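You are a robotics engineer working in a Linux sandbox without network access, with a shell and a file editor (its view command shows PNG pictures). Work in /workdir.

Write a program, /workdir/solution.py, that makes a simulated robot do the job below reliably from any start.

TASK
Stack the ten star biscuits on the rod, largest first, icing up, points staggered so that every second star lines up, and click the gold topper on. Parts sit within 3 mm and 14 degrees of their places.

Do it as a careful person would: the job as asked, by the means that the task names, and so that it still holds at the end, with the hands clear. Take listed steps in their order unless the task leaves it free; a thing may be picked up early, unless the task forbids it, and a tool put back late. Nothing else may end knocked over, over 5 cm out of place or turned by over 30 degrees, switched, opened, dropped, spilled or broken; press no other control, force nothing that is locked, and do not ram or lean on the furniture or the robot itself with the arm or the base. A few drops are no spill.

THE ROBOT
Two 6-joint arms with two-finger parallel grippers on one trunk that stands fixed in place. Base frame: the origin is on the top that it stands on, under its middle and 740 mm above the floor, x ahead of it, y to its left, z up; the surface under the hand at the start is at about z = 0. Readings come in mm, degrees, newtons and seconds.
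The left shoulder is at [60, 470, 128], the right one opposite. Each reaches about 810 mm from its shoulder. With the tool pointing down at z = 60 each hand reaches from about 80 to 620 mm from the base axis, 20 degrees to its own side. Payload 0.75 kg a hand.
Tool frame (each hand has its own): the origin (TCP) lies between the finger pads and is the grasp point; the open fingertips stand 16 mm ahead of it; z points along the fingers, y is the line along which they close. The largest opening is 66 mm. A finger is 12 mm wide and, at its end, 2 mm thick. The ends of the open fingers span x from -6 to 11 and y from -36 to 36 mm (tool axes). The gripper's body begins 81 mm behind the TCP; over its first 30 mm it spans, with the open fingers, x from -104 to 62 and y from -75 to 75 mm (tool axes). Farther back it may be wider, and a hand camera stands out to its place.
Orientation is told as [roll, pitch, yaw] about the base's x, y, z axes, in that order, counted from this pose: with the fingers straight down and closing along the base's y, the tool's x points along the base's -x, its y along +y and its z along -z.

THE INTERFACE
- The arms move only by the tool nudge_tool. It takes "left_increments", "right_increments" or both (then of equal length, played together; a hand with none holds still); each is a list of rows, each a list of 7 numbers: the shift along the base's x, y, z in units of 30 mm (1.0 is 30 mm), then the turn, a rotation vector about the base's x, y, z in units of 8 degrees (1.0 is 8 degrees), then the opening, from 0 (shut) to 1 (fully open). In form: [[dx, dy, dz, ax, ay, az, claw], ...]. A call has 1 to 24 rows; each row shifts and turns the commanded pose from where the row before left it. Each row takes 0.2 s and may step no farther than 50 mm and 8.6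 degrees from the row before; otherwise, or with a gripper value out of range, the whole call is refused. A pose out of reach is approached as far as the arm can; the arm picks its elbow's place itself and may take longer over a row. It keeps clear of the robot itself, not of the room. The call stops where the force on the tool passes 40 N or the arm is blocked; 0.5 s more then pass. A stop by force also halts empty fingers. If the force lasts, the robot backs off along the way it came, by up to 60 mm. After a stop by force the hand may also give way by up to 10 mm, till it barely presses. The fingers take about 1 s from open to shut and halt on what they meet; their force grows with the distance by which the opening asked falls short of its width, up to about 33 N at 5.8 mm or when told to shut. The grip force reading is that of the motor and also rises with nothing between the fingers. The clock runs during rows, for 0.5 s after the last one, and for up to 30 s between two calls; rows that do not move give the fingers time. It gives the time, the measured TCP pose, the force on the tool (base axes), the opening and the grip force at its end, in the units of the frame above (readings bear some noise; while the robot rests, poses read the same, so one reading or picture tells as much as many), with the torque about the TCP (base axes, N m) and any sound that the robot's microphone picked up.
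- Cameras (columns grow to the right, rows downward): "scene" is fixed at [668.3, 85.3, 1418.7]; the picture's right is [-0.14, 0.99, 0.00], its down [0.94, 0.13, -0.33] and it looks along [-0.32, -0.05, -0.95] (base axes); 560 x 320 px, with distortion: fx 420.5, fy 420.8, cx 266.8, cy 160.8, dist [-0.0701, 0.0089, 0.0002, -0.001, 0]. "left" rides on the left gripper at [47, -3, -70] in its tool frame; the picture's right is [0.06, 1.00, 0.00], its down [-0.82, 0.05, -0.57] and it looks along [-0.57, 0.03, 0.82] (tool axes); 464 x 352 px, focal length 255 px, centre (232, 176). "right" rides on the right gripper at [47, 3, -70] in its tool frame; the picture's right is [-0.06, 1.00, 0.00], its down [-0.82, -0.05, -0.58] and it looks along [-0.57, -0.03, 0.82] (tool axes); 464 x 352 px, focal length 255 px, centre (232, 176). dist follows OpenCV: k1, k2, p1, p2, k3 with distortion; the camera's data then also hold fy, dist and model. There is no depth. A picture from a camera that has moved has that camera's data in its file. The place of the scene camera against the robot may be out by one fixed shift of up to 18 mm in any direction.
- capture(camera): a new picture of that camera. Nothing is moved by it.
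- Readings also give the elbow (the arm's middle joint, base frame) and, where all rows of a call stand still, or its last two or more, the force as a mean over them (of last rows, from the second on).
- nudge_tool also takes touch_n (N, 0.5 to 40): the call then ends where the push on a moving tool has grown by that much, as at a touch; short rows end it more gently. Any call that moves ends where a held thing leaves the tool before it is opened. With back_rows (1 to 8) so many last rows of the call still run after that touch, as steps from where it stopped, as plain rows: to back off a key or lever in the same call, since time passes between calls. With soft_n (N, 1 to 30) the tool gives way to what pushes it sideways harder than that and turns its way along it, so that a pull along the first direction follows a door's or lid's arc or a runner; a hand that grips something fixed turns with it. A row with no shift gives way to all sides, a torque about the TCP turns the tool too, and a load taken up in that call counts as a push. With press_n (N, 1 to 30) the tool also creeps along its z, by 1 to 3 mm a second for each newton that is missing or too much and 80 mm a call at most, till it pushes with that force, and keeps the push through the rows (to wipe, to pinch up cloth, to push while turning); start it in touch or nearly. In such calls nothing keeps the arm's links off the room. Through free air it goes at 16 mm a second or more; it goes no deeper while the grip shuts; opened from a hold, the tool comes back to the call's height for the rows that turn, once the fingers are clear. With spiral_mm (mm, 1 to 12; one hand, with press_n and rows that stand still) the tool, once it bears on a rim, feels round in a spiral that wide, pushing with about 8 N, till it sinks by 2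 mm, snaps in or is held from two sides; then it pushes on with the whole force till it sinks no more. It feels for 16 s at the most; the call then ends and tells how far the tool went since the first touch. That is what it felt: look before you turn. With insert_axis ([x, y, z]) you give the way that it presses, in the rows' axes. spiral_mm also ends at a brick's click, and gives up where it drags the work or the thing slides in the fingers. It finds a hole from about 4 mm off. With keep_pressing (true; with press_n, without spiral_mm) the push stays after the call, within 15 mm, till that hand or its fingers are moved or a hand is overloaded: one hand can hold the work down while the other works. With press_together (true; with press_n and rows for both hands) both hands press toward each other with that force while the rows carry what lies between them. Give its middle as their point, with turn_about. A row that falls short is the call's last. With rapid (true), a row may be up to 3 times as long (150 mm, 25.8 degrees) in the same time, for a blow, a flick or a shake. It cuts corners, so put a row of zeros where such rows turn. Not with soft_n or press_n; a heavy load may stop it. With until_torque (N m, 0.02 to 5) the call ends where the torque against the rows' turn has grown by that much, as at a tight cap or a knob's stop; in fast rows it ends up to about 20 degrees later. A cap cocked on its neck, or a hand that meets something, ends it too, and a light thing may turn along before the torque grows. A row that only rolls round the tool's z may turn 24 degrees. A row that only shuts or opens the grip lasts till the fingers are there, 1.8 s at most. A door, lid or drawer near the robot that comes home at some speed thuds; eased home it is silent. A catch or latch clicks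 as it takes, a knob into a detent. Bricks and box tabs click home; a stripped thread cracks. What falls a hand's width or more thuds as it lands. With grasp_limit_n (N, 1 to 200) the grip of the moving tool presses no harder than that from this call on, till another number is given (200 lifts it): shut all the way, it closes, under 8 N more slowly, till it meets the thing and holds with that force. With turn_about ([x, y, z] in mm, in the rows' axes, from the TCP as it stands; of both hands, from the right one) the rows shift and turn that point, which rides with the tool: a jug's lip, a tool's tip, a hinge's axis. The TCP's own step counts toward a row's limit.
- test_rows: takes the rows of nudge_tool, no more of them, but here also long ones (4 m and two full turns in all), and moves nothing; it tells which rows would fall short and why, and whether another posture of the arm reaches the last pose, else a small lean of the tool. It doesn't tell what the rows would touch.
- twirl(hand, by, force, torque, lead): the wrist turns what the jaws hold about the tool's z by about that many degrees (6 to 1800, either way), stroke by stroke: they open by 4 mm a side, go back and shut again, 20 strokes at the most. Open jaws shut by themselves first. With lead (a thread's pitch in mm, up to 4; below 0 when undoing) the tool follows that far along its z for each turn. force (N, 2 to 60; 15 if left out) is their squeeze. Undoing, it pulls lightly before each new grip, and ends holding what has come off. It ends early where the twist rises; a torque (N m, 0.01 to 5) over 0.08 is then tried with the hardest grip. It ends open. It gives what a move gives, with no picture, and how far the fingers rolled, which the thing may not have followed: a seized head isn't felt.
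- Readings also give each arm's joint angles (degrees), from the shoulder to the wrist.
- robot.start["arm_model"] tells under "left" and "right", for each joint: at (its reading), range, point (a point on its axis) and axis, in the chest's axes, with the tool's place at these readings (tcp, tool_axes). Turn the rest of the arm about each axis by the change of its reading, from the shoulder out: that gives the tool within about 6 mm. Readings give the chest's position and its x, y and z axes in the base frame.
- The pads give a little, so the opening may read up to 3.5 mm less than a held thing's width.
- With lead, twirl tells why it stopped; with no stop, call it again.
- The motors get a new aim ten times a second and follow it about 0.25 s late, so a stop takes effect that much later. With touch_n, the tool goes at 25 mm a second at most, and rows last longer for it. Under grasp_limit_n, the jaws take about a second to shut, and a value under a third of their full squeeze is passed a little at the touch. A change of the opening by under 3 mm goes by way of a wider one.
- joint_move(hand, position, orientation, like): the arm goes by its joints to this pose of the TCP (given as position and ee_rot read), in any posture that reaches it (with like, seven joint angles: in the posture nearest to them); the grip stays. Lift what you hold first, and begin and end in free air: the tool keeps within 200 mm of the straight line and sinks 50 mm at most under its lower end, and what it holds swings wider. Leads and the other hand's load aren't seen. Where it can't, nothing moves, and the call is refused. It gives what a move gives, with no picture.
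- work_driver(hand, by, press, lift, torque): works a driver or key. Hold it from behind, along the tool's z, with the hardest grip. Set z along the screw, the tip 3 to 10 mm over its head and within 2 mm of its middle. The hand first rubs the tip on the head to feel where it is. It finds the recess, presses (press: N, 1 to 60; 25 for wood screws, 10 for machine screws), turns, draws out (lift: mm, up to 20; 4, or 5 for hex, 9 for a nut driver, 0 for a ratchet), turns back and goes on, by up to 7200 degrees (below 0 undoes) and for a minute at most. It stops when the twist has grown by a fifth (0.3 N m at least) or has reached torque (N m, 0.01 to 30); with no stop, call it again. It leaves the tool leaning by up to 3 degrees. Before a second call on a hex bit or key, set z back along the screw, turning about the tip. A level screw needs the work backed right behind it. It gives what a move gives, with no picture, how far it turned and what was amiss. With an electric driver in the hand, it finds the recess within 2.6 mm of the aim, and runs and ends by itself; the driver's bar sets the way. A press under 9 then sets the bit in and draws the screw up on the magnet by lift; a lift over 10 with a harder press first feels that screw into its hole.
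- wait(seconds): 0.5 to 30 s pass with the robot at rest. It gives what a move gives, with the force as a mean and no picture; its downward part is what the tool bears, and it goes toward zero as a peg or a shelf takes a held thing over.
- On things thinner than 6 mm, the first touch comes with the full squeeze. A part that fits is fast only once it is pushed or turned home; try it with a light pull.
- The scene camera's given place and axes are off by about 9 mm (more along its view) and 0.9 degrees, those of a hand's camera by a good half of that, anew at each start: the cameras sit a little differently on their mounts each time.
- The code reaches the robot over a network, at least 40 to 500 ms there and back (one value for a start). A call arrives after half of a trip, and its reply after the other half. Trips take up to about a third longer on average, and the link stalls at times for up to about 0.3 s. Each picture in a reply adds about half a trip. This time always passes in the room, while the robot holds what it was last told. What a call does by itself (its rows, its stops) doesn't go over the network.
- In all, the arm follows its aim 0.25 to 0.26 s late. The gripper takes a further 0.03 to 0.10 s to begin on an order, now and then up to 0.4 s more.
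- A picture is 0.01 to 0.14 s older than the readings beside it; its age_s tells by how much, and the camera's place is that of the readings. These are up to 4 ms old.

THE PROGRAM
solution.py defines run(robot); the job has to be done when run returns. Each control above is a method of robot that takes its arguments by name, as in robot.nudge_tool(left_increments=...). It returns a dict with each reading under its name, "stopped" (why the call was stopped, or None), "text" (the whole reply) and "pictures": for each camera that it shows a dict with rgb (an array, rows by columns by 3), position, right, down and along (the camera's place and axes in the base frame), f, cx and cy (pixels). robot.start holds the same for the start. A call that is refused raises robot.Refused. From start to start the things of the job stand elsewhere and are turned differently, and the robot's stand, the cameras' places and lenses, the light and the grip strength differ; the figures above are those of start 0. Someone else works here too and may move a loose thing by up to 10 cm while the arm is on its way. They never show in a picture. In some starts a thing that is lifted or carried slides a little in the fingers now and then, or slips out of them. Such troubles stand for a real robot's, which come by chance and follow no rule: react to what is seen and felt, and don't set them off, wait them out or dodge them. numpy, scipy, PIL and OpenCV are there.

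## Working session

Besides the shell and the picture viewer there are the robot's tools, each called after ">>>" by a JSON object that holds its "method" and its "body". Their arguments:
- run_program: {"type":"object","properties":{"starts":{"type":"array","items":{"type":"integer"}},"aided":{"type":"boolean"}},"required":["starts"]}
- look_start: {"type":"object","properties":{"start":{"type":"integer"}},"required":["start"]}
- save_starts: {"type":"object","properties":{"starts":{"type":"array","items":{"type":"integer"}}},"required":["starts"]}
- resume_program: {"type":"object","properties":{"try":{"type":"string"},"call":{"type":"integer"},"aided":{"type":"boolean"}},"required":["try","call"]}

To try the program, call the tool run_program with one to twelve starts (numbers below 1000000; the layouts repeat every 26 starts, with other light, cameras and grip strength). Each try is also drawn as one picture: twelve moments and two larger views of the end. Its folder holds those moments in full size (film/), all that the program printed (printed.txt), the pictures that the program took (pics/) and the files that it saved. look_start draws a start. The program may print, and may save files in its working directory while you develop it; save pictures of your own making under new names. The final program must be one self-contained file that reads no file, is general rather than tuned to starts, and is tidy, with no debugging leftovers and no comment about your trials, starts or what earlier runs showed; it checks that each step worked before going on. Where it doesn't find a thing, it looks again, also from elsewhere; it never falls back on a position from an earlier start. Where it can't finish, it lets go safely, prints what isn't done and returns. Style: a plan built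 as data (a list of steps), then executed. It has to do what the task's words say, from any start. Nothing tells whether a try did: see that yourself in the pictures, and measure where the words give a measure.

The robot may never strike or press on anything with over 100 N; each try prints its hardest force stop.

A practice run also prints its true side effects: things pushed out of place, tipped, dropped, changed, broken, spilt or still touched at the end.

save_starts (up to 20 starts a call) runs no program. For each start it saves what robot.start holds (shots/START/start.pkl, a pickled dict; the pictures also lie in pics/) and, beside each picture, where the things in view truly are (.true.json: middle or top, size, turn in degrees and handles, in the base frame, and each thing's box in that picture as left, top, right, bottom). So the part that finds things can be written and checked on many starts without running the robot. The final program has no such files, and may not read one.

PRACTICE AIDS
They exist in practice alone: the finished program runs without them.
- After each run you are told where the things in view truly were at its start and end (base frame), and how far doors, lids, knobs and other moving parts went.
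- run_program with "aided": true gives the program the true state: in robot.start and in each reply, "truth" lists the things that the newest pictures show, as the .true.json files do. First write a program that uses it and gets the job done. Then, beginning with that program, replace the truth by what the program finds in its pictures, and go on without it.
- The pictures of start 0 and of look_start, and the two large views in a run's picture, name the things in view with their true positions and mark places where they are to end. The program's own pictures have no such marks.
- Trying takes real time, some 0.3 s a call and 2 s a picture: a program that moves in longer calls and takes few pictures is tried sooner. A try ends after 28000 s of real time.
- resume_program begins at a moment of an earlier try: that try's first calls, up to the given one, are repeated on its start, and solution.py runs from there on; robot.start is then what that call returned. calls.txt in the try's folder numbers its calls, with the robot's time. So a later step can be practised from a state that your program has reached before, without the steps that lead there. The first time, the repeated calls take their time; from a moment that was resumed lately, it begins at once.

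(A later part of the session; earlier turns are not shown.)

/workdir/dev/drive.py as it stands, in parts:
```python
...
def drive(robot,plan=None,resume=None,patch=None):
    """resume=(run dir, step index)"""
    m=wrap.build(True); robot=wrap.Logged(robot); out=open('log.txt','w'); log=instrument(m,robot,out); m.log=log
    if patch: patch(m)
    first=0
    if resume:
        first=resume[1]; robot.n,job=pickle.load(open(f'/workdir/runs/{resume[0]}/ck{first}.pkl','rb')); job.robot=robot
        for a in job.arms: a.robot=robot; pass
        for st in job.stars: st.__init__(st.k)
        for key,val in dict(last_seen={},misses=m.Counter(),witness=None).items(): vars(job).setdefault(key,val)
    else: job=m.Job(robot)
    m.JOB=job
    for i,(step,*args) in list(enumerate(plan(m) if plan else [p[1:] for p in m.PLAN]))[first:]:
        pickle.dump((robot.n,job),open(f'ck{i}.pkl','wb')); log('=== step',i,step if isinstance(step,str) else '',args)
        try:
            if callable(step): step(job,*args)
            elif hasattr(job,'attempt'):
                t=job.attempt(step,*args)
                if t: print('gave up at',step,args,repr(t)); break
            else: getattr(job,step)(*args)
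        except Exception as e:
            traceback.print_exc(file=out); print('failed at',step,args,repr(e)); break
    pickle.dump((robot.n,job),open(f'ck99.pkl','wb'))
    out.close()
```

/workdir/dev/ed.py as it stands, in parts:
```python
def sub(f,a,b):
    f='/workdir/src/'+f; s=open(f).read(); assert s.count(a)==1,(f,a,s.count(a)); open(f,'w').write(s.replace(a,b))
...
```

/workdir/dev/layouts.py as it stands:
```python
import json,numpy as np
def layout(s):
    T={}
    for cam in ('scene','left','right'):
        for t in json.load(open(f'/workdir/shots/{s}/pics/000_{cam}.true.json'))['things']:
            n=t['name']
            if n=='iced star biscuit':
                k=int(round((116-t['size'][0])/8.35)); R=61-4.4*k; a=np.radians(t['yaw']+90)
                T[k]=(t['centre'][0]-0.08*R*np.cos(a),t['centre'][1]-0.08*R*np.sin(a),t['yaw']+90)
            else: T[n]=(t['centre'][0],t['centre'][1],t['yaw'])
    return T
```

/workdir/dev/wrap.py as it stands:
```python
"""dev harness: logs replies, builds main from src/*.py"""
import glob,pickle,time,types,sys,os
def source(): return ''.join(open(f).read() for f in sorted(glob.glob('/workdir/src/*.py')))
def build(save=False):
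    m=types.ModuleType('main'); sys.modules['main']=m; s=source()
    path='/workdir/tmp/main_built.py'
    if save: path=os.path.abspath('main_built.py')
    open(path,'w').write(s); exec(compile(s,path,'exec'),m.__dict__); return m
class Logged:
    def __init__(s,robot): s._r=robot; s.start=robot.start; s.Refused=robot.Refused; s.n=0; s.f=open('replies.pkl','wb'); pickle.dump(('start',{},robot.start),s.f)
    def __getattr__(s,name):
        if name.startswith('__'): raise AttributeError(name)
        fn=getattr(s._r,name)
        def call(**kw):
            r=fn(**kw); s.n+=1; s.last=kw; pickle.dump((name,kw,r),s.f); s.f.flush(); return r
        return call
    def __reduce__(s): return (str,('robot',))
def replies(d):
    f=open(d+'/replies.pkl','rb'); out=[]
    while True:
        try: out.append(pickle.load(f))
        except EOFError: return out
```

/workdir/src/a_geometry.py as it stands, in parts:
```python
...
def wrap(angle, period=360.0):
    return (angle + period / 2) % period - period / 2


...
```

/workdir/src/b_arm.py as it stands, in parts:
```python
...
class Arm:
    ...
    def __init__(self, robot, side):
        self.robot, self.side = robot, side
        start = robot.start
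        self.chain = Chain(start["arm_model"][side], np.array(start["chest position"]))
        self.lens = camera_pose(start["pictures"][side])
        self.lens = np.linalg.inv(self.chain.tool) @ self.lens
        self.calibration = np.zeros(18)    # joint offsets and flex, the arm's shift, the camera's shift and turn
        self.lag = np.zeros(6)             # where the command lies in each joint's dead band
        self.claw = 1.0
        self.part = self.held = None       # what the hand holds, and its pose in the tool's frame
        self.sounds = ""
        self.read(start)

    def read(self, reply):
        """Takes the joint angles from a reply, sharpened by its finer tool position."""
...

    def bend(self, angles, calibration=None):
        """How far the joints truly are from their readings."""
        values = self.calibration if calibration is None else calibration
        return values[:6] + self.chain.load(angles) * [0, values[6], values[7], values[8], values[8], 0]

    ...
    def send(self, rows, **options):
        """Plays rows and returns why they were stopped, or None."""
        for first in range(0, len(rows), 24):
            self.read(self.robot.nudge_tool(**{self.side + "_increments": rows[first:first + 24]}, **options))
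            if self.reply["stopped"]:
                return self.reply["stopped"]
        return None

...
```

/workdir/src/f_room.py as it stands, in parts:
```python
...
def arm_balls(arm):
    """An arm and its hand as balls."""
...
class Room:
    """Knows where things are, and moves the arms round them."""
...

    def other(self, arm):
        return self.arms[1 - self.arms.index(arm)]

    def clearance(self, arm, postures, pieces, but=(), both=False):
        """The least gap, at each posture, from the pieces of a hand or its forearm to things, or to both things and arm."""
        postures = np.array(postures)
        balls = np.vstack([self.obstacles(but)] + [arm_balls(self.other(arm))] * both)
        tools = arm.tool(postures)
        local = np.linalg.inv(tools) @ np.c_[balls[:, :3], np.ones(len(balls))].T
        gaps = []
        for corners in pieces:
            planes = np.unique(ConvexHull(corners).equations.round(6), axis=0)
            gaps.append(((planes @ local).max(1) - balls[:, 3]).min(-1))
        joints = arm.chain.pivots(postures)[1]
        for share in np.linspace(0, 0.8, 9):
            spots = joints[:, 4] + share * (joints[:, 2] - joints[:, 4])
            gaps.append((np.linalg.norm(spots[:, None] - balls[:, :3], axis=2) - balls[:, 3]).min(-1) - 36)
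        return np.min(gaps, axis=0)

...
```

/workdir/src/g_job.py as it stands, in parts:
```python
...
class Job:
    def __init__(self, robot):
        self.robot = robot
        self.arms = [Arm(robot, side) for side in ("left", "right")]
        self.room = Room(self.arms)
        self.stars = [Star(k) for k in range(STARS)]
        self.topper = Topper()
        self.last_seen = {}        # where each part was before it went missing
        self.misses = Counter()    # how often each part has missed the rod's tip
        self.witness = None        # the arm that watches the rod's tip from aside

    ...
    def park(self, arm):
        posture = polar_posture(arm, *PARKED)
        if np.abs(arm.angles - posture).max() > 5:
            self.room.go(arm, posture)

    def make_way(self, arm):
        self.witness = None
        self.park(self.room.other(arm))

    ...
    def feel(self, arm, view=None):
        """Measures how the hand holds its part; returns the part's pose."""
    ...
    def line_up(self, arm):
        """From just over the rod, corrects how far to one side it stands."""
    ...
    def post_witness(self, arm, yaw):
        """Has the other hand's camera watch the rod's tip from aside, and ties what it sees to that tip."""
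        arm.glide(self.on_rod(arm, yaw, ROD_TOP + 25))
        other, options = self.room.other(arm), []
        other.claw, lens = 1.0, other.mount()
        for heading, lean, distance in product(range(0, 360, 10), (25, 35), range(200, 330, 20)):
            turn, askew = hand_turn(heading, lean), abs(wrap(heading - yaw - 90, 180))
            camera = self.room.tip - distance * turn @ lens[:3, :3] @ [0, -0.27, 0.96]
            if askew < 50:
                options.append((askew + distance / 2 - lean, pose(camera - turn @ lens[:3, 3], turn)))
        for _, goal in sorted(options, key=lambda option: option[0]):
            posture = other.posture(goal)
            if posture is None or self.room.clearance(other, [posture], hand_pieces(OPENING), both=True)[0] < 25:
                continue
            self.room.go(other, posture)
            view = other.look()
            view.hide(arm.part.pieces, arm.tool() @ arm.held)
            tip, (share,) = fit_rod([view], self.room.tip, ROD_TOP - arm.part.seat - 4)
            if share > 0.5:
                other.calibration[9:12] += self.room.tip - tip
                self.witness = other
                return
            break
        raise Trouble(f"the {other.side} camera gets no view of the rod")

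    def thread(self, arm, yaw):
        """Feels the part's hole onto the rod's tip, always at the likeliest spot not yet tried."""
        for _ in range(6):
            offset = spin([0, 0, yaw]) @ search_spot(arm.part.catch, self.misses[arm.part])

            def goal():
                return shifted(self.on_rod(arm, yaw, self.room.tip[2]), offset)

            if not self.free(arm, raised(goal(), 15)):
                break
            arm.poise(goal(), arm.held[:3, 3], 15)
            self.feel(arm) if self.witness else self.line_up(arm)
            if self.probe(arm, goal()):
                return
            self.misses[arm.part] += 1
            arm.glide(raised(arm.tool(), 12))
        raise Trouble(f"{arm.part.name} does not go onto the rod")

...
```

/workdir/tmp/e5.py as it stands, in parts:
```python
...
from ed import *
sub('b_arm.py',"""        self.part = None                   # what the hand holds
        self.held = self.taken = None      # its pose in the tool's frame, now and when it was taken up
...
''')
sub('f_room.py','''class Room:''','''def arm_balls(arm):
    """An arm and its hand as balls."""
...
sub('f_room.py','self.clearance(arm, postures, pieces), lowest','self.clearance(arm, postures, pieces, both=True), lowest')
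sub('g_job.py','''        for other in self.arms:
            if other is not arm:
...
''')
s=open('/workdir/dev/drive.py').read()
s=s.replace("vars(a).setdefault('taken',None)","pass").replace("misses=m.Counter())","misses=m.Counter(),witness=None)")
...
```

```bash
cd /workdir; python - <<'E'
import sys; sys.path.insert(0,'dev'); import wrap, numpy as np
R=wrap.replies('runs/046_start17')
for i,(n,kw,r) in enumerate(R):
    if i<17: continue
    if n=='capture':
        p=list(r['pictures'].values())[0]
        print(584+i,n,kw,[k for k in r.keys() if k not in('text','pictures','truth')][:4],np.round(p['position'],1),np.round(p['along'],4))
    else: print(584+i,n,r.get('right_position'),r.get('right_ee_rot'),r.get('right_joint angles'))
E
```

```text
601 nudge_tool [316.9, -469.1, 259.9] [0.1, -1.4, 0.0] [0.1, -19.9, 0.0, 104.3, 0.1, 94.3, 0.1]
602 nudge_tool [143.8, -87.9, 265.0] [-1.9, -35.3, 28.8] [93.5, -5.0, 0.0, 95.8, -33.3, 76.9, 69.4]
603 capture {'camera': 'right'} ['stopped', 'taken'] [  72.4 -121.3  294.9] [ 0.8538  0.3984 -0.3351]
604 nudge_tool [144.4, -87.1, 265.2] [-1.7, -35.3, 28.7] [93.4, -4.9, 0.0, 95.6, -33.3, 76.8, 69.4]
605 capture {'camera': 'right'} ['stopped', 'taken'] [  72.6 -120.9  295.3] [ 0.8537  0.3989 -0.3346]
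606 nudge_tool [144.6, -86.6, 265.8] [-1.6, -35.3, 28.6] [93.3, -4.9, 0.0, 95.5, -33.3, 76.7, 69.4]
607 nudge_tool [144.6, -86.4, 265.9] [-1.6, -35.3, 28.6] [93.3, -4.9, 0.0, 95.5, -33.3, 76.7, 69.4]
608 nudge_tool [144.7, -86.3, 265.9] [-1.5, -35.3, 28.6] [93.3, -4.9, 0.0, 95.4, -33.3, 76.7, 69.4]
609 nudge_tool [144.7, -86.2, 266.0] [-1.5, -35.3, 28.5] [93.3, -4.8, 0.0, 95.4, -33.3, 76.7, 69.4]
610 nudge_tool [144.7, -86.1, 266.0] [-1.5, -35.3, 28.5] [93.3, -4.8, 0.0, 95.4, -33.3, 76.7, 69.4]
611 nudge_tool [144.5, -85.9, 266.0] [-1.5, -35.3, 28.5] [93.3, -4.8, 0.0, 95.4, -33.3, 76.7, 69.4]
612 nudge_tool [144.5, -85.8, 266.0] [-1.5, -35.3, 28.5] [93.3, -4.8, 0.0, 95.4, -33.3, 76.7, 69.4]
613 capture {'camera': 'right'} ['stopped', 'taken'] [  72.8 -119.8  295.8] [ 0.8536  0.3998 -0.3338]
614 nudge_tool [144.5, -85.6, 266.0] [-1.5, -35.3, 28.5] [93.3, -4.8, 0.0, 95.4, -33.2, 76.6, 69.4]
615 capture {'camera': 'right'} ['stopped', 'taken'] [  72.9 -119.6  295.8] [ 0.8536  0.3998 -0.3339]
616 capture {'camera': 'right'} ['stopped', 'taken'] [  72.9 -119.4  295.7] [ 0.8536  0.3998 -0.334 ]
617 nudge_tool [144.6, -85.4, 265.8] [-1.5, -35.3, 28.5] [93.3, -4.7, 0.0, 95.3, -33.2, 76.6, 69.4]
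618 capture {'camera': 'right'} ['stopped', 'taken'] [  73.  -119.3  295.6] [ 0.8535  0.3997 -0.3342]
619 nudge_tool [144.7, -85.4, 265.6] [-1.5, -35.3, 28.5] [93.3, -4.7, 0.0, 95.3, -33.2, 76.6, 69.4]
620 capture {'camera': 'right'} ['stopped', 'taken'] [  73.  -119.3  295.7] [ 0.8535  0.3994 -0.3346]
621 nudge_tool [144.8, -85.3, 265.5] [-1.5, -35.3, 28.5] [93.2, -4.7, 0.0, 95.3, -33.2, 76.6, 69.4]
622 capture {'camera': 'right'} ['stopped', 'taken'] [  73.  -119.2  295.6] [ 0.8535  0.3993 -0.3348]
623 nudge_tool [144.8, -85.2, 265.3] [-1.5, -35.3, 28.5] [93.2, -4.6, 0.0, 95.3, -33.2, 76.6, 69.4]
624 nudge_tool [144.8, -85.2, 265.3] [-1.5, -35.3, 28.5] [93.2, -4.6, 0.0, 95.3, -33.2, 76.6, 69.4]
625 nudge_tool [144.8, -85.1, 265.2] [-1.5, -35.3, 28.5] [93.2, -4.6, 0.0, 95.3, -33.2, 76.6, 69.4]
626 capture {'camera': 'right'} ['stopped', 'taken'] [  73.1 -119.   295.3] [ 0.8534  0.3991 -0.3352]
```

```bash
cd /workdir; cat tmp/w1.py; ls runs | tr '\n' ' '; for r in 045_start12 045_start13; do echo == $r; grep -n -m3 TROUBLE runs/$r/log.txt; done
```

```text
import sys; sys.path.insert(0,'/workdir/dev')
from off import *
import glob
for d in sorted(glob.glob('/workdir/runs/0[34]*')):
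    try: L=open(d+'/log.txt').read()
    except: continue
    if 'left the tool' not in L and 'not in the hand' not in L: continue
    f=open(d+'/replies.pkl','rb'); i=-1; hist=[]; gripped=None
    while True:
        try: name,kw,r=pickle.load(f)
        except EOFError: break
        i+=1
        if name!='nudge_tool': continue
        side='left' if 'left_increments' in kw else 'right'
        if 'grasp_limit_n' in kw: gripped=(i,r['clock'],r[side+'_position'],r[side+'_gripper_width'])
        if r['stopped'] and 'left the tool' in r['stopped']:
            print(d[14:],i,'t since grip %.1f'%(r['clock']-gripped[1]),'from',gripped[2],'w',gripped[3],'at',r[side+'_position'],r[side+'_wrist_force'],r['stopped'][:20],len(kw[side+'_increments']),r.get('heard'))
            if '045_start13' in d:
                p=np.array(hist[-1][1]); print(' before',hist[-2:]); print((p+np.cumsum(np.array(kw[side+'_increments'])[:,:3],0)*30).round()); print(r['text'])
        hist.append((r['clock'],r[side+'_position']))
002_start1 004_start0 005_start0 006_start0 007_start0 007_start3 008_start3 009_start0 009_start1 009_start11 009_start6 010_start0 010_start1 011_start1 012_start1 013_start1 014_start1 015_start1 016_start1 017_start1 018_start1 019_start1 020_start1 021_start1 022_start1 023_start1 024_start1 025_start1 026_start1 027_start1 028_start1 029_start1 030_start1 031_start1 032_start1 033_start1 034_start1 035_start1 036_start1 037_start1 038_start10 038_start2 038_start3 038_start7 039_start3 040_start3 041_start3 041_start7 042_start10 042_start4 043_start0 043_start10 043_start21 043_start3 043_start4 043_start5 043_start6 043_start8 044_start3 045_start1 045_start11 045_start12 045_start13 045_start14 045_start15 045_start16 045_start17 045_start7 045_start9 046_start17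 == 045_start12
72:[123] TROUBLE the right arm was stopped: stopped in row 10 (right hand): the held thing left the tool; the commanded pose is now the measured one
123:[239] TROUBLE star 2 is nowhere to be seen
172:[353] TROUBLE star 2 is nowhere to be seen
== 045_start13
22:[71] TROUBLE the right arm was stopped: stopped in row 12 (right hand): the held thing left the tool; the commanded pose is now the measured one
77:[206] TROUBLE star 1 is nowhere to be seen
128:[338] TROUBLE star 1 is nowhere to be seen
```

```bash
cd /workdir; cat dev/ed.py dev/off.py dev/show.py dev/dry.py; df -h /workdir | tail -1; nproc
```

```text
def sub(f,a,b):
    f='/workdir/src/'+f; s=open(f).read(); assert s.count(a)==1,(f,a,s.count(a)); open(f,'w').write(s.replace(a,b))
def func(f,start,end,new):
    f='/workdir/src/'+f; s=open(f).read(); i=s.index(start); j=s.index(end,i+1) if end else len(s); open(f,'w').write(s[:i]+new+s[j:])
import sys,pickle; sys.path.insert(0,'/workdir/dev')
import wrap; m=wrap.build(); import numpy as np, cv2
from layouts import layout
np.set_printoptions(precision=2,suppress=True,linewidth=170)
class R: pass
def load(d):
    rep=wrap.replies(d); r=R(); r.start=rep[0][2]
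    arms={s:m.Arm(r,s) for s in('left','right')}; views=[]
    for i,(name,kw,x) in enumerate(rep[1:],1):
        if name=='capture':
            if kw['camera']=='scene': continue
            a=arms[kw['camera']]; v=m.View(a,x['pictures'][a.side],a.angles); v.n=i; views.append(v)
        elif 'left_position' in x:
            for a in arms.values():
                if a.side+'_increments' in kw or name=='wait': a.read(x)
    return r,arms,views
def draw(v,pts=(),scale=2,cols=((0,0,255),(255,0,0),(0,255,255),(255,0,255))):
    im=cv2.resize(v.rgb.astype(np.uint8)[:,:,::-1],None,fx=scale,fy=scale,interpolation=cv2.INTER_CUBIC)
    for P,c in zip(pts,cols):
        for p in np.reshape(P,(-1,2)):
            if np.isfinite(p).all() and np.abs(p).max()<3000: cv2.circle(im,(int(p[0]*scale),int(p[1]*scale)),1,c,-1)
    return im
def sheet(ims,cols,out='/workdir/tmp/a.png'):
    ims=list(ims)
    while len(ims)%cols: ims.append(ims[0]*0)
    cv2.imwrite(out,np.vstack([np.hstack(ims[i:i+cols]) for i in range(0,len(ims),cols)]))
def loadck(d,ck=99):
    """job from a checkpoint + the views of that run, with that job's calibration"""
    _,job=pickle.load(open(f'/workdir/runs/{d}/ck{ck}.pkl','rb')); rep=wrap.replies('/workdir/runs/'+d); views={}
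    first=min(int(l[1:l.index(']')]) for l in open(f'/workdir/runs/{d}/log.txt') if l[0]=='[')
    arms={a.side:a for a in job.arms}
    for i,(name,kw,x) in enumerate(rep):
        if name=='capture':
            if kw['camera']=='scene': continue
            a=arms[kw['camera']]; p=x['pictures'][a.side]; views[first+i]=m.View(a,p,a.angles)
        elif 'left_position' in x:
            for a in arms.values(): a.read(x)
    return job,views
import sys; sys.path.insert(0,'/workdir/dev')
from off import *
job,views=loadck(sys.argv[1]); cols=int(sys.argv[2]); sc=float(sys.argv[3])
ims=[]
for n in map(int,sys.argv[4:]):
    im=cv2.resize(views[n].rgb.astype(np.uint8)[:,:,::-1],None,fx=sc,fy=sc,interpolation=cv2.INTER_CUBIC); cv2.putText(im,str(n),(5,18),0,.6,(0,0,255),2); ims.append(im)
sheet(ims,cols)
"""planner dry run on the true layouts"""
import sys,time; sys.path.insert(0,'/workdir/dev')
from off import *
def dry(s):
    r=R(); r.start=pickle.load(open(f'/workdir/shots/{s}/start.pkl','rb')); job=m.Job(r); L=layout(s); room=job.room; out=[]; worst=[99]
    def travel(arm,*ps):
        pieces=m.hand_pieces(arm.width)+([m.carry(arm.held,arm.part.corners)] if arm.part else [])
        c=[arm.angles,*ps]; path=np.vstack([np.linspace(a,b,20) for a,b in zip(c,c[1:])])
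        if room.tip is not None: worst[0]=min(worst[0],room.clearance(arm,path,pieces).min())
        arm.angles=np.array(ps[-1])
    m.Arm.travel=travel
    for a in job.arms: a.angles=m.polar_posture(a,*m.PARKED)
    for k in range(10):
        if k not in L: return print(s,'star',k,'unknown')
        room.loose[job.stars[k]]=m.flat_pose(L[k][0],L[k][1],0,L[k][2])
    t=L['star topper']; room.loose[job.topper]=m.flat_pose(t[0],t[1],0,t[2]); room.tip=np.r_[L['biscuit tree stand'][:2],153.]
    for part in job.stars+[job.topper]:
        try:
            worst[0]=99; t0=time.process_time()
            _,arm,frame,lean=job.choose(part,room.loose[part]); job.make_way(arm); arm.width=66
            room.go(arm,arm.posture(m.raised(frame@part.gate(lean),45)))
            arm.part,arm.held=part,np.linalg.inv(part.grasp(lean)); del room.loose[part]; arm.width=part.span; arm.claw=0
            arm.angles=arm.posture(m.raised(frame@part.grasp(lean),45))
            ways=job.ways_on(arm,part,part.grasp(lean))
            if not ways: raise m.Trouble('no way on')
            yaw=m.yaw_of(ways[0][1])
            for side in (-1,1): room.go(arm,job.viewpoint(arm,yaw,side))
            out.append(f'{arm.side[0]}{lean}'+(f'(gap {worst[0]:.0f})' if worst[0]<8 else '')+(f'(cost {ways[0][0]:.0f})' if ways[0][0]>4 else '')+(f'({time.process_time()-t0:.0f}s)' if time.process_time()-t0>4 else ''))
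        except m.Trouble as e:
            out.append(f'[{part.name}: {e}]'); room.loose.pop(part,None); yaw=0 if part is job.topper or not part.k else job.right_yaw(part); ways=None
        room.stack[part]=m.flat_pose(*room.tip[:2],part.seat,yaw)
        if ways: arm.angles=arm.posture(m.raised(room.stack[part]@part.grasp(lean),16)@m.pose([0,0,-45]))
        arm.part=None; arm.width=part.opening
    print(s,*out,flush=True)
if __name__=='__main__':
    for s in map(int,sys.argv[1:]): dry(s)
/dev/vda        252G  5.6G   76G   7% /
2
```

```bash
cd /workdir; python - <<'E'
import sys; sys.path.insert(0,'dev')
from ed import *
sub('b_arm.py','''        self.sounds = ""
        self.read(start)
''','''        self.sounds = ""
        self.mate = None                   # the other arm
        self.read(start)
''')
sub('b_arm.py','''    def bend(self, angles, calibration=None):''','''    def creep(self, reply):
        """Notes how far the arm has crept toward its command while at rest."""
        command = self.angles + self.lag
        self.read(reply)
        self.lag = command - self.angles

    def bend(self, angles, calibration=None):''')
sub('b_arm.py','''            if self.reply["stopped"]:
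                return''','''            self.mate.creep(self.reply)
            if self.reply["stopped"]:
                return''')
sub('f_room.py','''    def other(self, arm):
        return self.arms[1 - self.arms.index(arm)]

''','')
sub('f_room.py','arm_balls(self.other(arm))','arm_balls(arm.mate)')
sub('g_job.py','''        self.room = Room(self.arms)
''','''        self.arms[0].mate, self.arms[1].mate = reversed(self.arms)
        self.room = Room(self.arms)
''')
sub('g_job.py','self.park(self.room.other(arm))','self.park(arm.mate)')
sub('g_job.py','other, options = self.room.other(arm), []','other, options = arm.mate, []')
sub('g_job.py','''            self.feel(arm) if self.witness else self.line_up(arm)
''','''            if self.witness:
                self.feel(arm)
            else:
                self.line_up(arm)
''')
s=open('dev/drive.py').read()
s=s.replace("        for st in job.stars: st.__init__(st.k)\n","        for st in job.stars: st.__init__(st.k)\n        job.arms[0].mate,job.arms[1].mate=job.arms[::-1]\n")
open('dev/drive.py','w').write(s)
E
grep -n "other(" src/*.py; python dev/dry.py 3
cat > solution.py <<'E'
import sys; sys.path.insert(0,'/workdir/dev'); import drive
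def run(robot): drive.drive(robot,patch=lambda m:setattr(m,'TRIES',5))
E
python tmp/w1.py 2>&1 | cut -c1-220 | grep -v '^ *\[' | head -20
```

```text
3 r27(cost 4) l30 l24 r30 l24 r18 l18 r18 r18 r18 r8
043_start0 190 t since grip 3.1 from [450.4, -253.6, 20.8] w 52.1 at [451.3, -251.7, 69.0] [-2.5, -1.7, 0.5] stopped in row 9 (ri 9 None
043_start3 267 t since grip 230.4 from [193.9, -117.9, 19.7] w 65.8 at [381.8, -172.5, 221.3] [2.0, 0.5, 1.1] stopped in row 11 (r 11 thud
043_start6 72 t since grip 3.1 from [68.6, -305.5, 27.2] w 65.8 at [72.6, -306.2, 71.8] [1.8, 1.8, 1.7] stopped in row 9 (ri 9 None
043_start6 73 t since grip 3.9 from [68.6, -305.5, 27.2] w 65.8 at [72.6, -306.2, 71.7] [-0.6, -1.1, -2.3] stopped in row 1 (ri 2 None
045_start12 123 t since grip 6.2 from [183.2, 132.3, 17.5] w 61.0 at [190.8, 126.4, 218.0] [-3.4, -23.3, -9.8] stopped in row 10 (r 18 None
045_start13 71 t since grip 12.2 from [258.5, -433.5, 24.4] w 65.0 at [304.9, -32.2, 185.0] [-4.4, -6.2, -5.8] stopped in row 12 (r 12 thud
 before [(116.8, [257.3, -432.5, 68.7]), (123.4, [315.5, -169.4, 210.6])]
clock: 126.6
left_position: [323.4, 469.5, 245.5]
left_ee_rot: [0.6, 0.9, 0.7]
left_wrist_force: [0.1, 0.0, 0.6]
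left_moment: [-0.03, 0.0, 0.03]
left_gripper_width: 65.9
left_grip_force: 0.1
left_joint angles: [0.5, -17.4, 0.0, 104.9, -0.6, 93.5, 1.2]
left_elbow: [28.1, 469.5, 431.1]
right_position: [304.9, -32.2, 185.0]
right_ee_rot: [1.9, -24.7, 103.8]
right_wrist_force: [-4.4, -6.2, -5.8]
right_moment: [0.26, -0.18, -0.11]
```

>>> {"method": "run_program", "body": {"starts": [2,3,16,18,19,20,22,23,24,25], "aided": true}}

```text
start 2: the program ran to its end; ended at 974 s after 607 calls; force stops 0; side effects: none; picture: runs/047_start2/film.png
truly, at the start (base frame, mm): biscuit tree stand middle [211.0, -15.0, 77.0], turned -78.0 degrees; iced star biscuit middle [237.0, -341.0, 6.0], turned 174.0 degrees; iced star biscuit middle [52.0, 179.0, 6.0], turned -139.0 degrees; iced star biscuit middle [514.0, 297.0, 6.0], turned -164.0 degrees; iced star biscuit middle [372.0, 14.0, 6.0], turned -9.0 degrees; iced star biscuit middle [213.0, 381.0, 6.0], turned 145.0 degrees; iced star biscuit middle [134.0, -210.0, 6.0], turned 33.0 degrees; iced star biscuit middle [381.0, 193.0, 6.0], turned 73.0 degrees; iced star biscuit middle [409.0, -222.0, 6.0], turned -45.0 degrees; iced star biscuit middle [486.0, -131.0, 6.0], turned -8.0 degrees; iced star biscuit middle [284.0, 163.0, 6.0], turned 77.0 degrees; star topper middle [200.0, 108.0, 23.0], turned 23.0 degrees
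truly, at the end (base frame, mm): biscuit tree stand middle [211.0, -15.0, 77.0], turned -78.0 degrees; iced star biscuit middle [213.0, -11.0, 28.0], turned -33.0 degrees; iced star biscuit middle [215.0, -14.0, 40.0], turned -69.0 degrees; iced star biscuit middle [206.0, -17.0, 52.0], turned 111.0 degrees; iced star biscuit middle [211.0, -12.0, 64.0], turned 3.0 degrees; iced star biscuit middle [213.0, -12.0, 76.0], turned -33.0 degrees; iced star biscuit middle [207.0, -14.0, 88.0], turned 75.0 degrees; iced star biscuit middle [209.0, -13.0, 100.0], turned 39.0 degrees; iced star biscuit middle [211.0, -13.0, 112.0], turned 3.0 degrees; iced star biscuit middle [209.0, -13.0, 124.0], turned 39.0 degrees; iced star biscuit middle [209.0, -14.0, 136.0], turned 75.0 degrees; star topper middle [211.0, -15.0, 166.0], turned 105.0 degrees
573 the topper does not go onto the rod

start 3: the program ran to its end; ended at 989 s after 602 calls; force stops 0; side effects: st top is still touched; picture: runs/047_start3/film.png
truly, at the start (base frame, mm): biscuit tree stand middle [185.0, 23.0, 77.0], turned 35.0 degrees; iced star biscuit middle [116.0, -271.0, 6.0], turned -100.0 degrees; iced star biscuit middle [321.0, 460.0, 6.0], turned -76.0 degrees; iced star biscuit middle [446.0, 295.0, 6.0], turned -125.0 degrees; iced star biscuit middle [521.0, -113.0, 6.0], turned -3.0 degrees; iced star biscuit middle [265.0, 264.0, 6.0], turned -176.0 degrees; iced star biscuit middle [346.0, -169.0, 6.0], turned -139.0 degrees; iced star biscuit middle [512.0, 56.0, 6.0], turned 71.0 degrees; iced star biscuit middle [282.0, -407.0, 6.0], turned -112.0 degrees; iced star biscuit middle [400.0, -65.0, 6.0], turned -21.0 degrees; iced star biscuit middle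 [403.0, -312.0, 6.0], turned 47.0 degrees; star topper middle [256.0, -207.0, 23.0], turned -47.0 degrees
truly, at the end (base frame, mm): biscuit tree stand middle [184.0, 23.0, 77.0], turned 34.0 degrees; iced star biscuit middle [180.0, 27.0, 28.0], turned 41.0 degrees; iced star biscuit middle [188.0, 25.0, 40.0], turned -67.0 degrees; iced star biscuit middle [185.0, 19.0, 52.0], turned -175.0 degrees; iced star biscuit middle [179.0, 24.0, 64.0], turned 77.0 degrees; iced star biscuit middle [184.0, 19.0, 76.0], turned -175.0 degrees; iced star biscuit middle [187.0, 24.0, 88.0], turned -67.0 degrees; iced star biscuit middle [181.0, 25.0, 100.0], turned 41.0 degrees; iced star biscuit middle [183.0, 26.0, 112.0], turned 5.0 degrees; iced star biscuit middle [185.0, 25.0, 124.0], turned -31.0 degrees; iced star biscuit middle [182.0, 21.0, 136.0], turned 149.0 degrees; star topper middle [183.0, 27.0, 185.0], turned -135.0 degrees
479 the topper does not go onto the rod
505 the rod is not where it was
546 the topper does not click
592 the topper does not click
602 the topper does not come up
gave up at crown [] Trouble('the topper does not come up')

start 16: the program ran to its end; ended at 910 s after 600 calls; force stops 0; side effects: none; picture: runs/047_start16/film.png
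truly, at the start (base frame, mm): biscuit tree stand middle [290.0, -25.0, 77.0], turned -94.0 degrees; iced star biscuit middle [254.0, -463.0, 6.0], turned 96.0 degrees; iced star biscuit middle [107.0, 146.0, 6.0], turned 92.0 degrees; iced star biscuit middle [373.0, 383.0, 6.0], turned 166.0 degrees; iced star biscuit middle [405.0, -217.0, 6.0], turned -85.0 degrees; iced star biscuit middle [597.0, 140.0, 6.0], turned -125.0 degrees; iced star biscuit middle [255.0, -274.0, 6.0], turned -137.0 degrees; iced star biscuit middle [416.0, 112.0, 6.0], turned -126.0 degrees; iced star biscuit middle [146.0, -257.0, 6.0], turned 60.0 degrees; iced star biscuit middle [417.0, -20.0, 6.0], turned -59.0 degrees; iced star biscuit middle [512.0, -265.0, 6.0], turned 119.0 degrees; star topper middle [303.0, 163.0, 23.0], turned 82.0 degrees
truly, at the end (base frame, mm): biscuit tree stand middle [290.0, -26.0, 77.0], turned -94.0 degrees; iced star biscuit middle [284.0, -26.0, 28.0], turned 84.0 degrees; iced star biscuit middle [285.0, -23.0, 40.0], turned 49.0 degrees; iced star biscuit middle [285.0, -27.0, 52.0], turned 86.0 degrees; iced star biscuit middle [292.0, -23.0, 64.0], turned -23.0 degrees; iced star biscuit middle [293.0, -29.0, 76.0], turned -131.0 degrees; iced star biscuit middle [294.0, -27.0, 88.0], turned -95.0 degrees; iced star biscuit middle [292.0, -28.0, 100.0], turned -131.0 degrees; iced star biscuit middle [288.0, -25.0, 112.0], turned 49.0 degrees; iced star biscuit middle [291.0, -28.0, 124.0], turned -131.0 degrees; iced star biscuit middle [290.0, -28.0, 136.0], turned -166.0 degrees; star topper middle [290.0, -26.0, 166.0], turned 60.0 degrees
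553 the topper has come loose

start 18: the program ran to its end; ended at 1145 s after 574 calls; force stops 0; side effects: none; picture: runs/047_start18/film.png
truly, at the start (base frame, mm): biscuit tree stand middle [261.0, -4.0, 77.0], turned -91.0 degrees; iced star biscuit middle [57.0, -295.0, 6.0], turned -176.0 degrees; iced star biscuit middle [198.0, 161.0, 6.0], turned -91.0 degrees; iced star biscuit middle [370.0, 377.0, 6.0], turned -86.0 degrees; iced star biscuit middle [296.0, -157.0, 6.0], turned 120.0 degrees; iced star biscuit middle [153.0, 345.0, 6.0], turned -19.0 degrees; iced star biscuit middle [249.0, -354.0, 6.0], turned -108.0 degrees; iced star biscuit middle [510.0, 107.0, 6.0], turned 161.0 degrees; iced star biscuit middle [349.0, -434.0, 6.0], turned 139.0 degrees; iced star biscuit middle [382.0, 153.0, 6.0], turned 13.0 degrees; iced star biscuit middle [405.0, -204.0, 6.0], turned 105.0 degrees; star topper middle [110.0, -54.0, 23.0], turned 179.0 degrees
truly, at the end (base frame, mm): biscuit tree stand middle [260.0, -5.0, 77.0], turned -91.0 degrees; iced star biscuit middle [255.0, -8.0, 28.0], turned 116.0 degrees; iced star biscuit middle [264.0, -3.0, 40.0], turned -63.0 degrees; iced star biscuit middle [264.0, -5.0, 52.0], turned -99.0 degrees; iced star biscuit middle [258.0, -9.0, 64.0], turned 153.0 degrees; iced star biscuit middle [264.0, -5.0, 76.0], turned -95.0 degrees; iced star biscuit middle [263.0, -4.0, 88.0], turned -61.0 degrees; iced star biscuit middle [258.0, -6.0, 100.0], turned 119.0 degrees; iced star biscuit middle [262.0, -7.0, 112.0], turned -133.0 degrees; iced star biscuit middle [261.0, -3.0, 124.0], turned -26.0 degrees; iced star biscuit middle [259.0, -7.0, 136.0], turned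 153.0 degrees; star topper middle [260.0, -5.0, 166.0], turned 103.0 degrees
537 the stand is nowhere to be seen

start 19: the program ran to its end; ended at 1195 s after 741 calls; force stops 0; side effects: none; picture: runs/047_start19/film.png
truly, at the start (base frame, mm): biscuit tree stand middle [269.0, 73.0, 77.0], turned 84.0 degrees; iced star biscuit middle [34.0, -227.0, 6.0], turned -98.0 degrees; iced star biscuit middle [285.0, 259.0, 6.0], turned 54.0 degrees; iced star biscuit middle [464.0, 170.0, 6.0], turned -103.0 degrees; iced star biscuit middle [379.0, -106.0, 6.0], turned 53.0 degrees; iced star biscuit middle [275.0, 416.0, 6.0], turned 163.0 degrees; iced star biscuit middle [229.0, -121.0, 6.0], turned -68.0 degrees; iced star biscuit middle [447.0, 28.0, 6.0], turned -123.0 degrees; iced star biscuit middle [134.0, -349.0, 6.0], turned -36.0 degrees; iced star biscuit middle [400.0, 415.0, 6.0], turned 175.0 degrees; iced star biscuit middle [294.0, -257.0, 6.0], turned -29.0 degrees; star topper middle [429.0, 306.0, 23.0], turned 81.0 degrees
truly, at the end (base frame, mm): biscuit tree stand middle [268.0, 70.0, 77.0], turned 84.0 degrees; iced star biscuit middle [274.0, 68.0, 28.0], turned -116.0 degrees; iced star biscuit middle [269.0, 76.0, 40.0], turned -8.0 degrees; iced star biscuit middle [267.0, 66.0, 52.0], turned 172.0 degrees; iced star biscuit middle [265.0, 73.0, 64.0], turned 64.0 degrees; iced star biscuit middle [265.0, 70.0, 76.0], turned 100.0 degrees; iced star biscuit middle [272.0, 71.0, 88.0], turned -80.0 degrees; iced star biscuit middle [271.0, 69.0, 100.0], turned -116.0 degrees; iced star biscuit middle [267.0, 69.0, 112.0], turned 136.0 degrees; iced star biscuit middle [266.0, 70.0, 124.0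], turned 100.0 degrees; iced star biscuit middle [269.0, 73.0, 136.0], turned -8.0 degrees; star topper middle [268.0, 70.0, 166.0], turned 120.0 degrees
324 the rod is not where it was
537 the stand is nowhere to be seen
593 the stand is nowhere to be seen
649 the stand is nowhere to be seen
705 the stand is nowhere to be seen
741 the topper has come loose
gave up at crown [] Trouble('the topper has come loose')

start 20: the program ran to its end; ended at 783 s after 513 calls; force stops 0; side effects: none; picture: runs/047_start20/film.png
truly, at the start (base frame, mm): biscuit tree stand middle [276.0, -72.0, 77.0], turned -94.0 degrees; iced star biscuit middle [235.0, -418.0, 6.0], turned -30.0 degrees; iced star biscuit middle [279.0, 118.0, 6.0], turned 70.0 degrees; iced star biscuit middle [496.0, 212.0, 6.0], turned -69.0 degrees; iced star biscuit middle [508.0, -163.0, 6.0], turned -36.0 degrees; iced star biscuit middle [247.0, 290.0, 6.0], turned -99.0 degrees; iced star biscuit middle [238.0, -255.0, 6.0], turned 138.0 degrees; iced star biscuit middle [577.0, -11.0, 6.0], turned -61.0 degrees; iced star biscuit middle [504.0, -311.0, 6.0], turned -123.0 degrees; iced star biscuit middle [468.0, 100.0, 6.0], turned -19.0 degrees; iced star biscuit middle [406.0, -35.0, 6.0], turned 2.0 degrees; star topper middle [163.0, 63.0, 23.0], turned -84.0 degrees
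truly, at the end (base frame, mm): biscuit tree stand middle [276.0, -71.0, 77.0], turned -94.0 degrees; iced star biscuit middle [272.0, -68.0, 28.0], turned 55.0 degrees; iced star biscuit middle [275.0, -66.0, 40.0], turned 19.0 degrees; iced star biscuit middle [281.0, -71.0, 52.0], turned -89.0 degrees; iced star biscuit middle [279.0, -68.0, 64.0], turned -53.0 degrees; iced star biscuit middle [280.0, -71.0, 76.0], turned -89.0 degrees; iced star biscuit middle [275.0, -75.0, 88.0], turned 163.0 degrees; iced star biscuit middle [277.0, -68.0, 100.0], turned -17.0 degrees; iced star biscuit middle [278.0, -73.0, 112.0], turned -129.0 degrees; iced star biscuit middle [277.0, -69.0, 124.0], turned -17.0 degrees; iced star biscuit middle [275.0, -70.0, 136.0], turned 22.0 degrees; star topper middle [276.0, -72.0, 166.0], turned -121.0 degrees
278 star 6 is not where it was

start 22: the program ran to its end; ended at 840 s after 511 calls; force stops 0; side effects: none; picture: runs/047_start22/film.png
truly, at the start (base frame, mm): biscuit tree stand middle [174.0, 16.0, 77.0], turned -79.0 degrees; iced star biscuit middle [90.0, -309.0, 6.0], turned 102.0 degrees; iced star biscuit middle [70.0, 186.0, 6.0], turned 160.0 degrees; iced star biscuit middle [364.0, 354.0, 6.0], turned -92.0 degrees; iced star biscuit middle [446.0, -218.0, 6.0], turned 178.0 degrees; iced star biscuit middle [158.0, 321.0, 6.0], turned -109.0 degrees; iced star biscuit middle [223.0, -180.0, 6.0], turned 65.0 degrees; iced star biscuit middle [475.0, 199.0, 6.0], turned -12.0 degrees; iced star biscuit middle [409.0, -114.0, 6.0], turned 156.0 degrees; iced star biscuit middle [232.0, 178.0, 6.0], turned -36.0 degrees; iced star biscuit middle [301.0, -280.0, 6.0],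 turned 74.0 degrees; star topper middle [297.0, 99.0, 23.0], turned -174.0 degrees
truly, at the end (base frame, mm): biscuit tree stand middle [172.0, 14.0, 77.0], turned -79.0 degrees; iced star biscuit middle [169.0, 18.0, 28.0], turned 45.0 degrees; iced star biscuit middle [169.0, 10.0, 40.0], turned 152.0 degrees; iced star biscuit middle [173.0, 10.0, 52.0], turned -171.0 degrees; iced star biscuit middle [176.0, 11.0, 64.0], turned -135.0 degrees; iced star biscuit middle [169.0, 13.0, 76.0], turned 116.0 degrees; iced star biscuit middle [169.0, 16.0, 88.0], turned 80.0 degrees; iced star biscuit middle [173.0, 18.0, 100.0], turned -28.0 degrees; iced star biscuit middle [174.0, 13.0, 112.0], turned -136.0 degrees; iced star biscuit middle [173.0, 16.0, 124.0], turned -28.0 degrees; iced star biscuit middle [171.0, 13.0, 136.0], turned 153.0 degrees; star topper middle [172.0, 14.0, 166.0], turned 105.0 degrees

start 23: the program ran to its end; ended at 482 s after 313 calls; force stops 0; side effects: st star2 is still touched; picture: runs/047_start23/film.png
truly, at the start (base frame, mm): biscuit tree stand middle [254.0, -110.0, 77.0], turned 106.0 degrees; iced star biscuit middle [274.0, -430.0, 6.0], turned -131.0 degrees; iced star biscuit middle [346.0, 93.0, 6.0], turned 131.0 degrees; iced star biscuit middle [594.0, 33.0, 6.0], turned 42.0 degrees; iced star biscuit middle [519.0, -341.0, 6.0], turned 152.0 degrees; iced star biscuit middle [182.0, 280.0, 6.0], turned -129.0 degrees; iced star biscuit middle [212.0, -260.0, 6.0], turned -79.0 degrees; iced star biscuit middle [606.0, -129.0, 6.0], turned 162.0 degrees; iced star biscuit middle [367.0, -286.0, 6.0], turned -64.0 degrees; iced star biscuit middle [454.0, 240.0, 6.0],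 turned -76.0 degrees; iced star biscuit middle [403.0, -200.0, 6.0], turned 35.0 degrees; star topper middle [390.0, 250.0, 23.0], turned -39.0 degrees
truly, at the end (base frame, mm): biscuit tree stand middle [253.0, -112.0, 77.0], turned 106.0 degrees; iced star biscuit middle [256.0, -116.0, 28.0], turned -145.0 degrees; iced star biscuit middle [248.0, -114.0, 40.0], turned 107.0 degrees; iced star biscuit middle [250.0, -106.0, 162.0], turned -1.0 degrees; iced star biscuit middle [519.0, -341.0, 6.0], turned 152.0 degrees; iced star biscuit middle [182.0, 280.0, 6.0], turned -129.0 degrees; iced star biscuit middle [212.0, -260.0, 6.0], turned -79.0 degrees; iced star biscuit middle [606.0, -129.0, 6.0], turned 162.0 degrees; iced star biscuit middle [367.0, -286.0, 6.0], turned -64.0 degrees; iced star biscuit middle [454.0, 240.0, 6.0], turned -76.0 degrees; iced star biscuit middle [403.0, -200.0, 6.0], turned 35.0 degrees; star topper middle [390.0, 250.0, 23.0], turned -39.0 degrees
203 star 3 does not go onto the rod
214 star 3 has to be gripped anew
256 star 3 does not go onto the rod
267 star 3 has to be gripped anew
313 star 3 does not go onto the rod
gave up at stack [2] Trouble('star 3 does not go onto the rod')

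start 24: the program ran to its end; ended at 933 s after 608 calls; force stops 0; side effects: none; picture: runs/047_start24/film.png
truly, at the start (base frame, mm): biscuit tree stand middle [247.0, -31.0, 77.0], turned -97.0 degrees; iced star biscuit middle [234.0, -342.0, 6.0], turned -122.0 degrees; iced star biscuit middle [312.0, 157.0, 6.0], turned -10.0 degrees; iced star biscuit middle [336.0, 326.0, 6.0], turned 4.0 degrees; iced star biscuit middle [416.0, -222.0, 6.0], turned -28.0 degrees; iced star biscuit middle [141.0, 296.0, 6.0], turned -58.0 degrees; iced star biscuit middle [176.0, -177.0, 6.0], turned -101.0 degrees; iced star biscuit middle [407.0, 41.0, 6.0], turned -161.0 degrees; iced star biscuit middle [512.0, 83.0, 6.0], turned -14.0 degrees; iced star biscuit middle [91.0, 73.0, 6.0], turned -105.0 degrees; iced star biscuit middle [366.0, -42.0, 6.0], turned -3.0 degrees; star topper middle [-20.0, 107.0, 23.0], turned -28.0 degrees
truly, at the end (base frame, mm): biscuit tree stand middle [246.0, -32.0, 77.0], turned -98.0 degrees; iced star biscuit middle [242.0, -28.0, 28.0], turned 40.0 degrees; iced star biscuit middle [247.0, -27.0, 40.0], turned 2.0 degrees; iced star biscuit middle [251.0, -33.0, 52.0], turned -106.0 degrees; iced star biscuit middle [246.0, -28.0, 64.0], turned 3.0 degrees; iced star biscuit middle [246.0, -35.0, 76.0], turned -177.0 degrees; iced star biscuit middle [249.0, -30.0, 88.0], turned -69.0 degrees; iced star biscuit middle [246.0, -35.0, 100.0], turned -177.0 degrees; iced star biscuit middle [246.0, -29.0, 112.0], turned 3.0 degrees; iced star biscuit middle [248.0, -32.0, 124.0], turned -105.0 degrees; iced star biscuit middle [246.0, -29.0, 136.0], turned 3.0 degrees; star topper middle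 [246.0, -32.0, 166.0], turned -119.0 degrees
489 the topper has come loose
564 the topper does not go onto the rod

start 25: the program ran to its end; ended at 892 s after 497 calls; force stops 0; side effects: st top is still touched; picture: runs/047_start25/film.png
truly, at the start (base frame, mm): biscuit tree stand middle [165.0, 78.0, 77.0], turned -95.0 degrees; iced star biscuit middle [34.0, -299.0, 6.0], turned 101.0 degrees; iced star biscuit middle [172.0, 261.0, 6.0], turned -30.0 degrees; iced star biscuit middle [376.0, 371.0, 6.0], turned -84.0 degrees; iced star biscuit middle [297.0, -123.0, 6.0], turned -143.0 degrees; iced star biscuit middle [204.0, 504.0, 6.0], turned -160.0 degrees; iced star biscuit middle [106.0, -165.0, 6.0], turned 107.0 degrees; iced star biscuit middle [414.0, 254.0, 6.0], turned 19.0 degrees; iced star biscuit middle [241.0, -265.0, 6.0], turned -158.0 degrees; iced star biscuit middle [449.0, -67.0, 6.0], turned -126.0 degrees; iced star biscuit middle [324.0, 53.0, 6.0], turned 24.0 degrees; star topper middle [298.0, 160.0, 23.0], turned -141.0 degrees
truly, at the end (base frame, mm): biscuit tree stand middle [164.0, 76.0, 77.0], turned -95.0 degrees; iced star biscuit middle [168.0, 74.0, 28.0], turned -115.0 degrees; iced star biscuit middle [165.0, 82.0, 40.0], turned -8.0 degrees; iced star biscuit middle [164.0, 72.0, 52.0], turned 173.0 degrees; iced star biscuit middle [167.0, 73.0, 64.0], turned -151.0 degrees; iced star biscuit middle [168.0, 75.0, 76.0], turned -115.0 degrees; iced star biscuit middle [162.0, 74.0, 88.0], turned 137.0 degrees; iced star biscuit middle [167.0, 79.0, 100.0], turned -44.0 degrees; iced star biscuit middle [165.0, 74.0, 112.0], turned -152.0 degrees; iced star biscuit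 middle [167.0, 76.0, 124.0], turned -117.0 degrees; iced star biscuit middle [163.0, 77.0, 136.0], turned 64.0 degrees; star topper middle [165.0, 77.0, 202.0], turned 106.0 degrees
154 star 3 is not where it was
469 the right camera gets no view of the rod
476 the right camera gets no view of the rod
483 the right camera gets no view of the rod
490 the right camera gets no view of the rod
497 the right camera gets no view of the rod
gave up at crown [] Trouble('the right camera gets no view of the rod')
```

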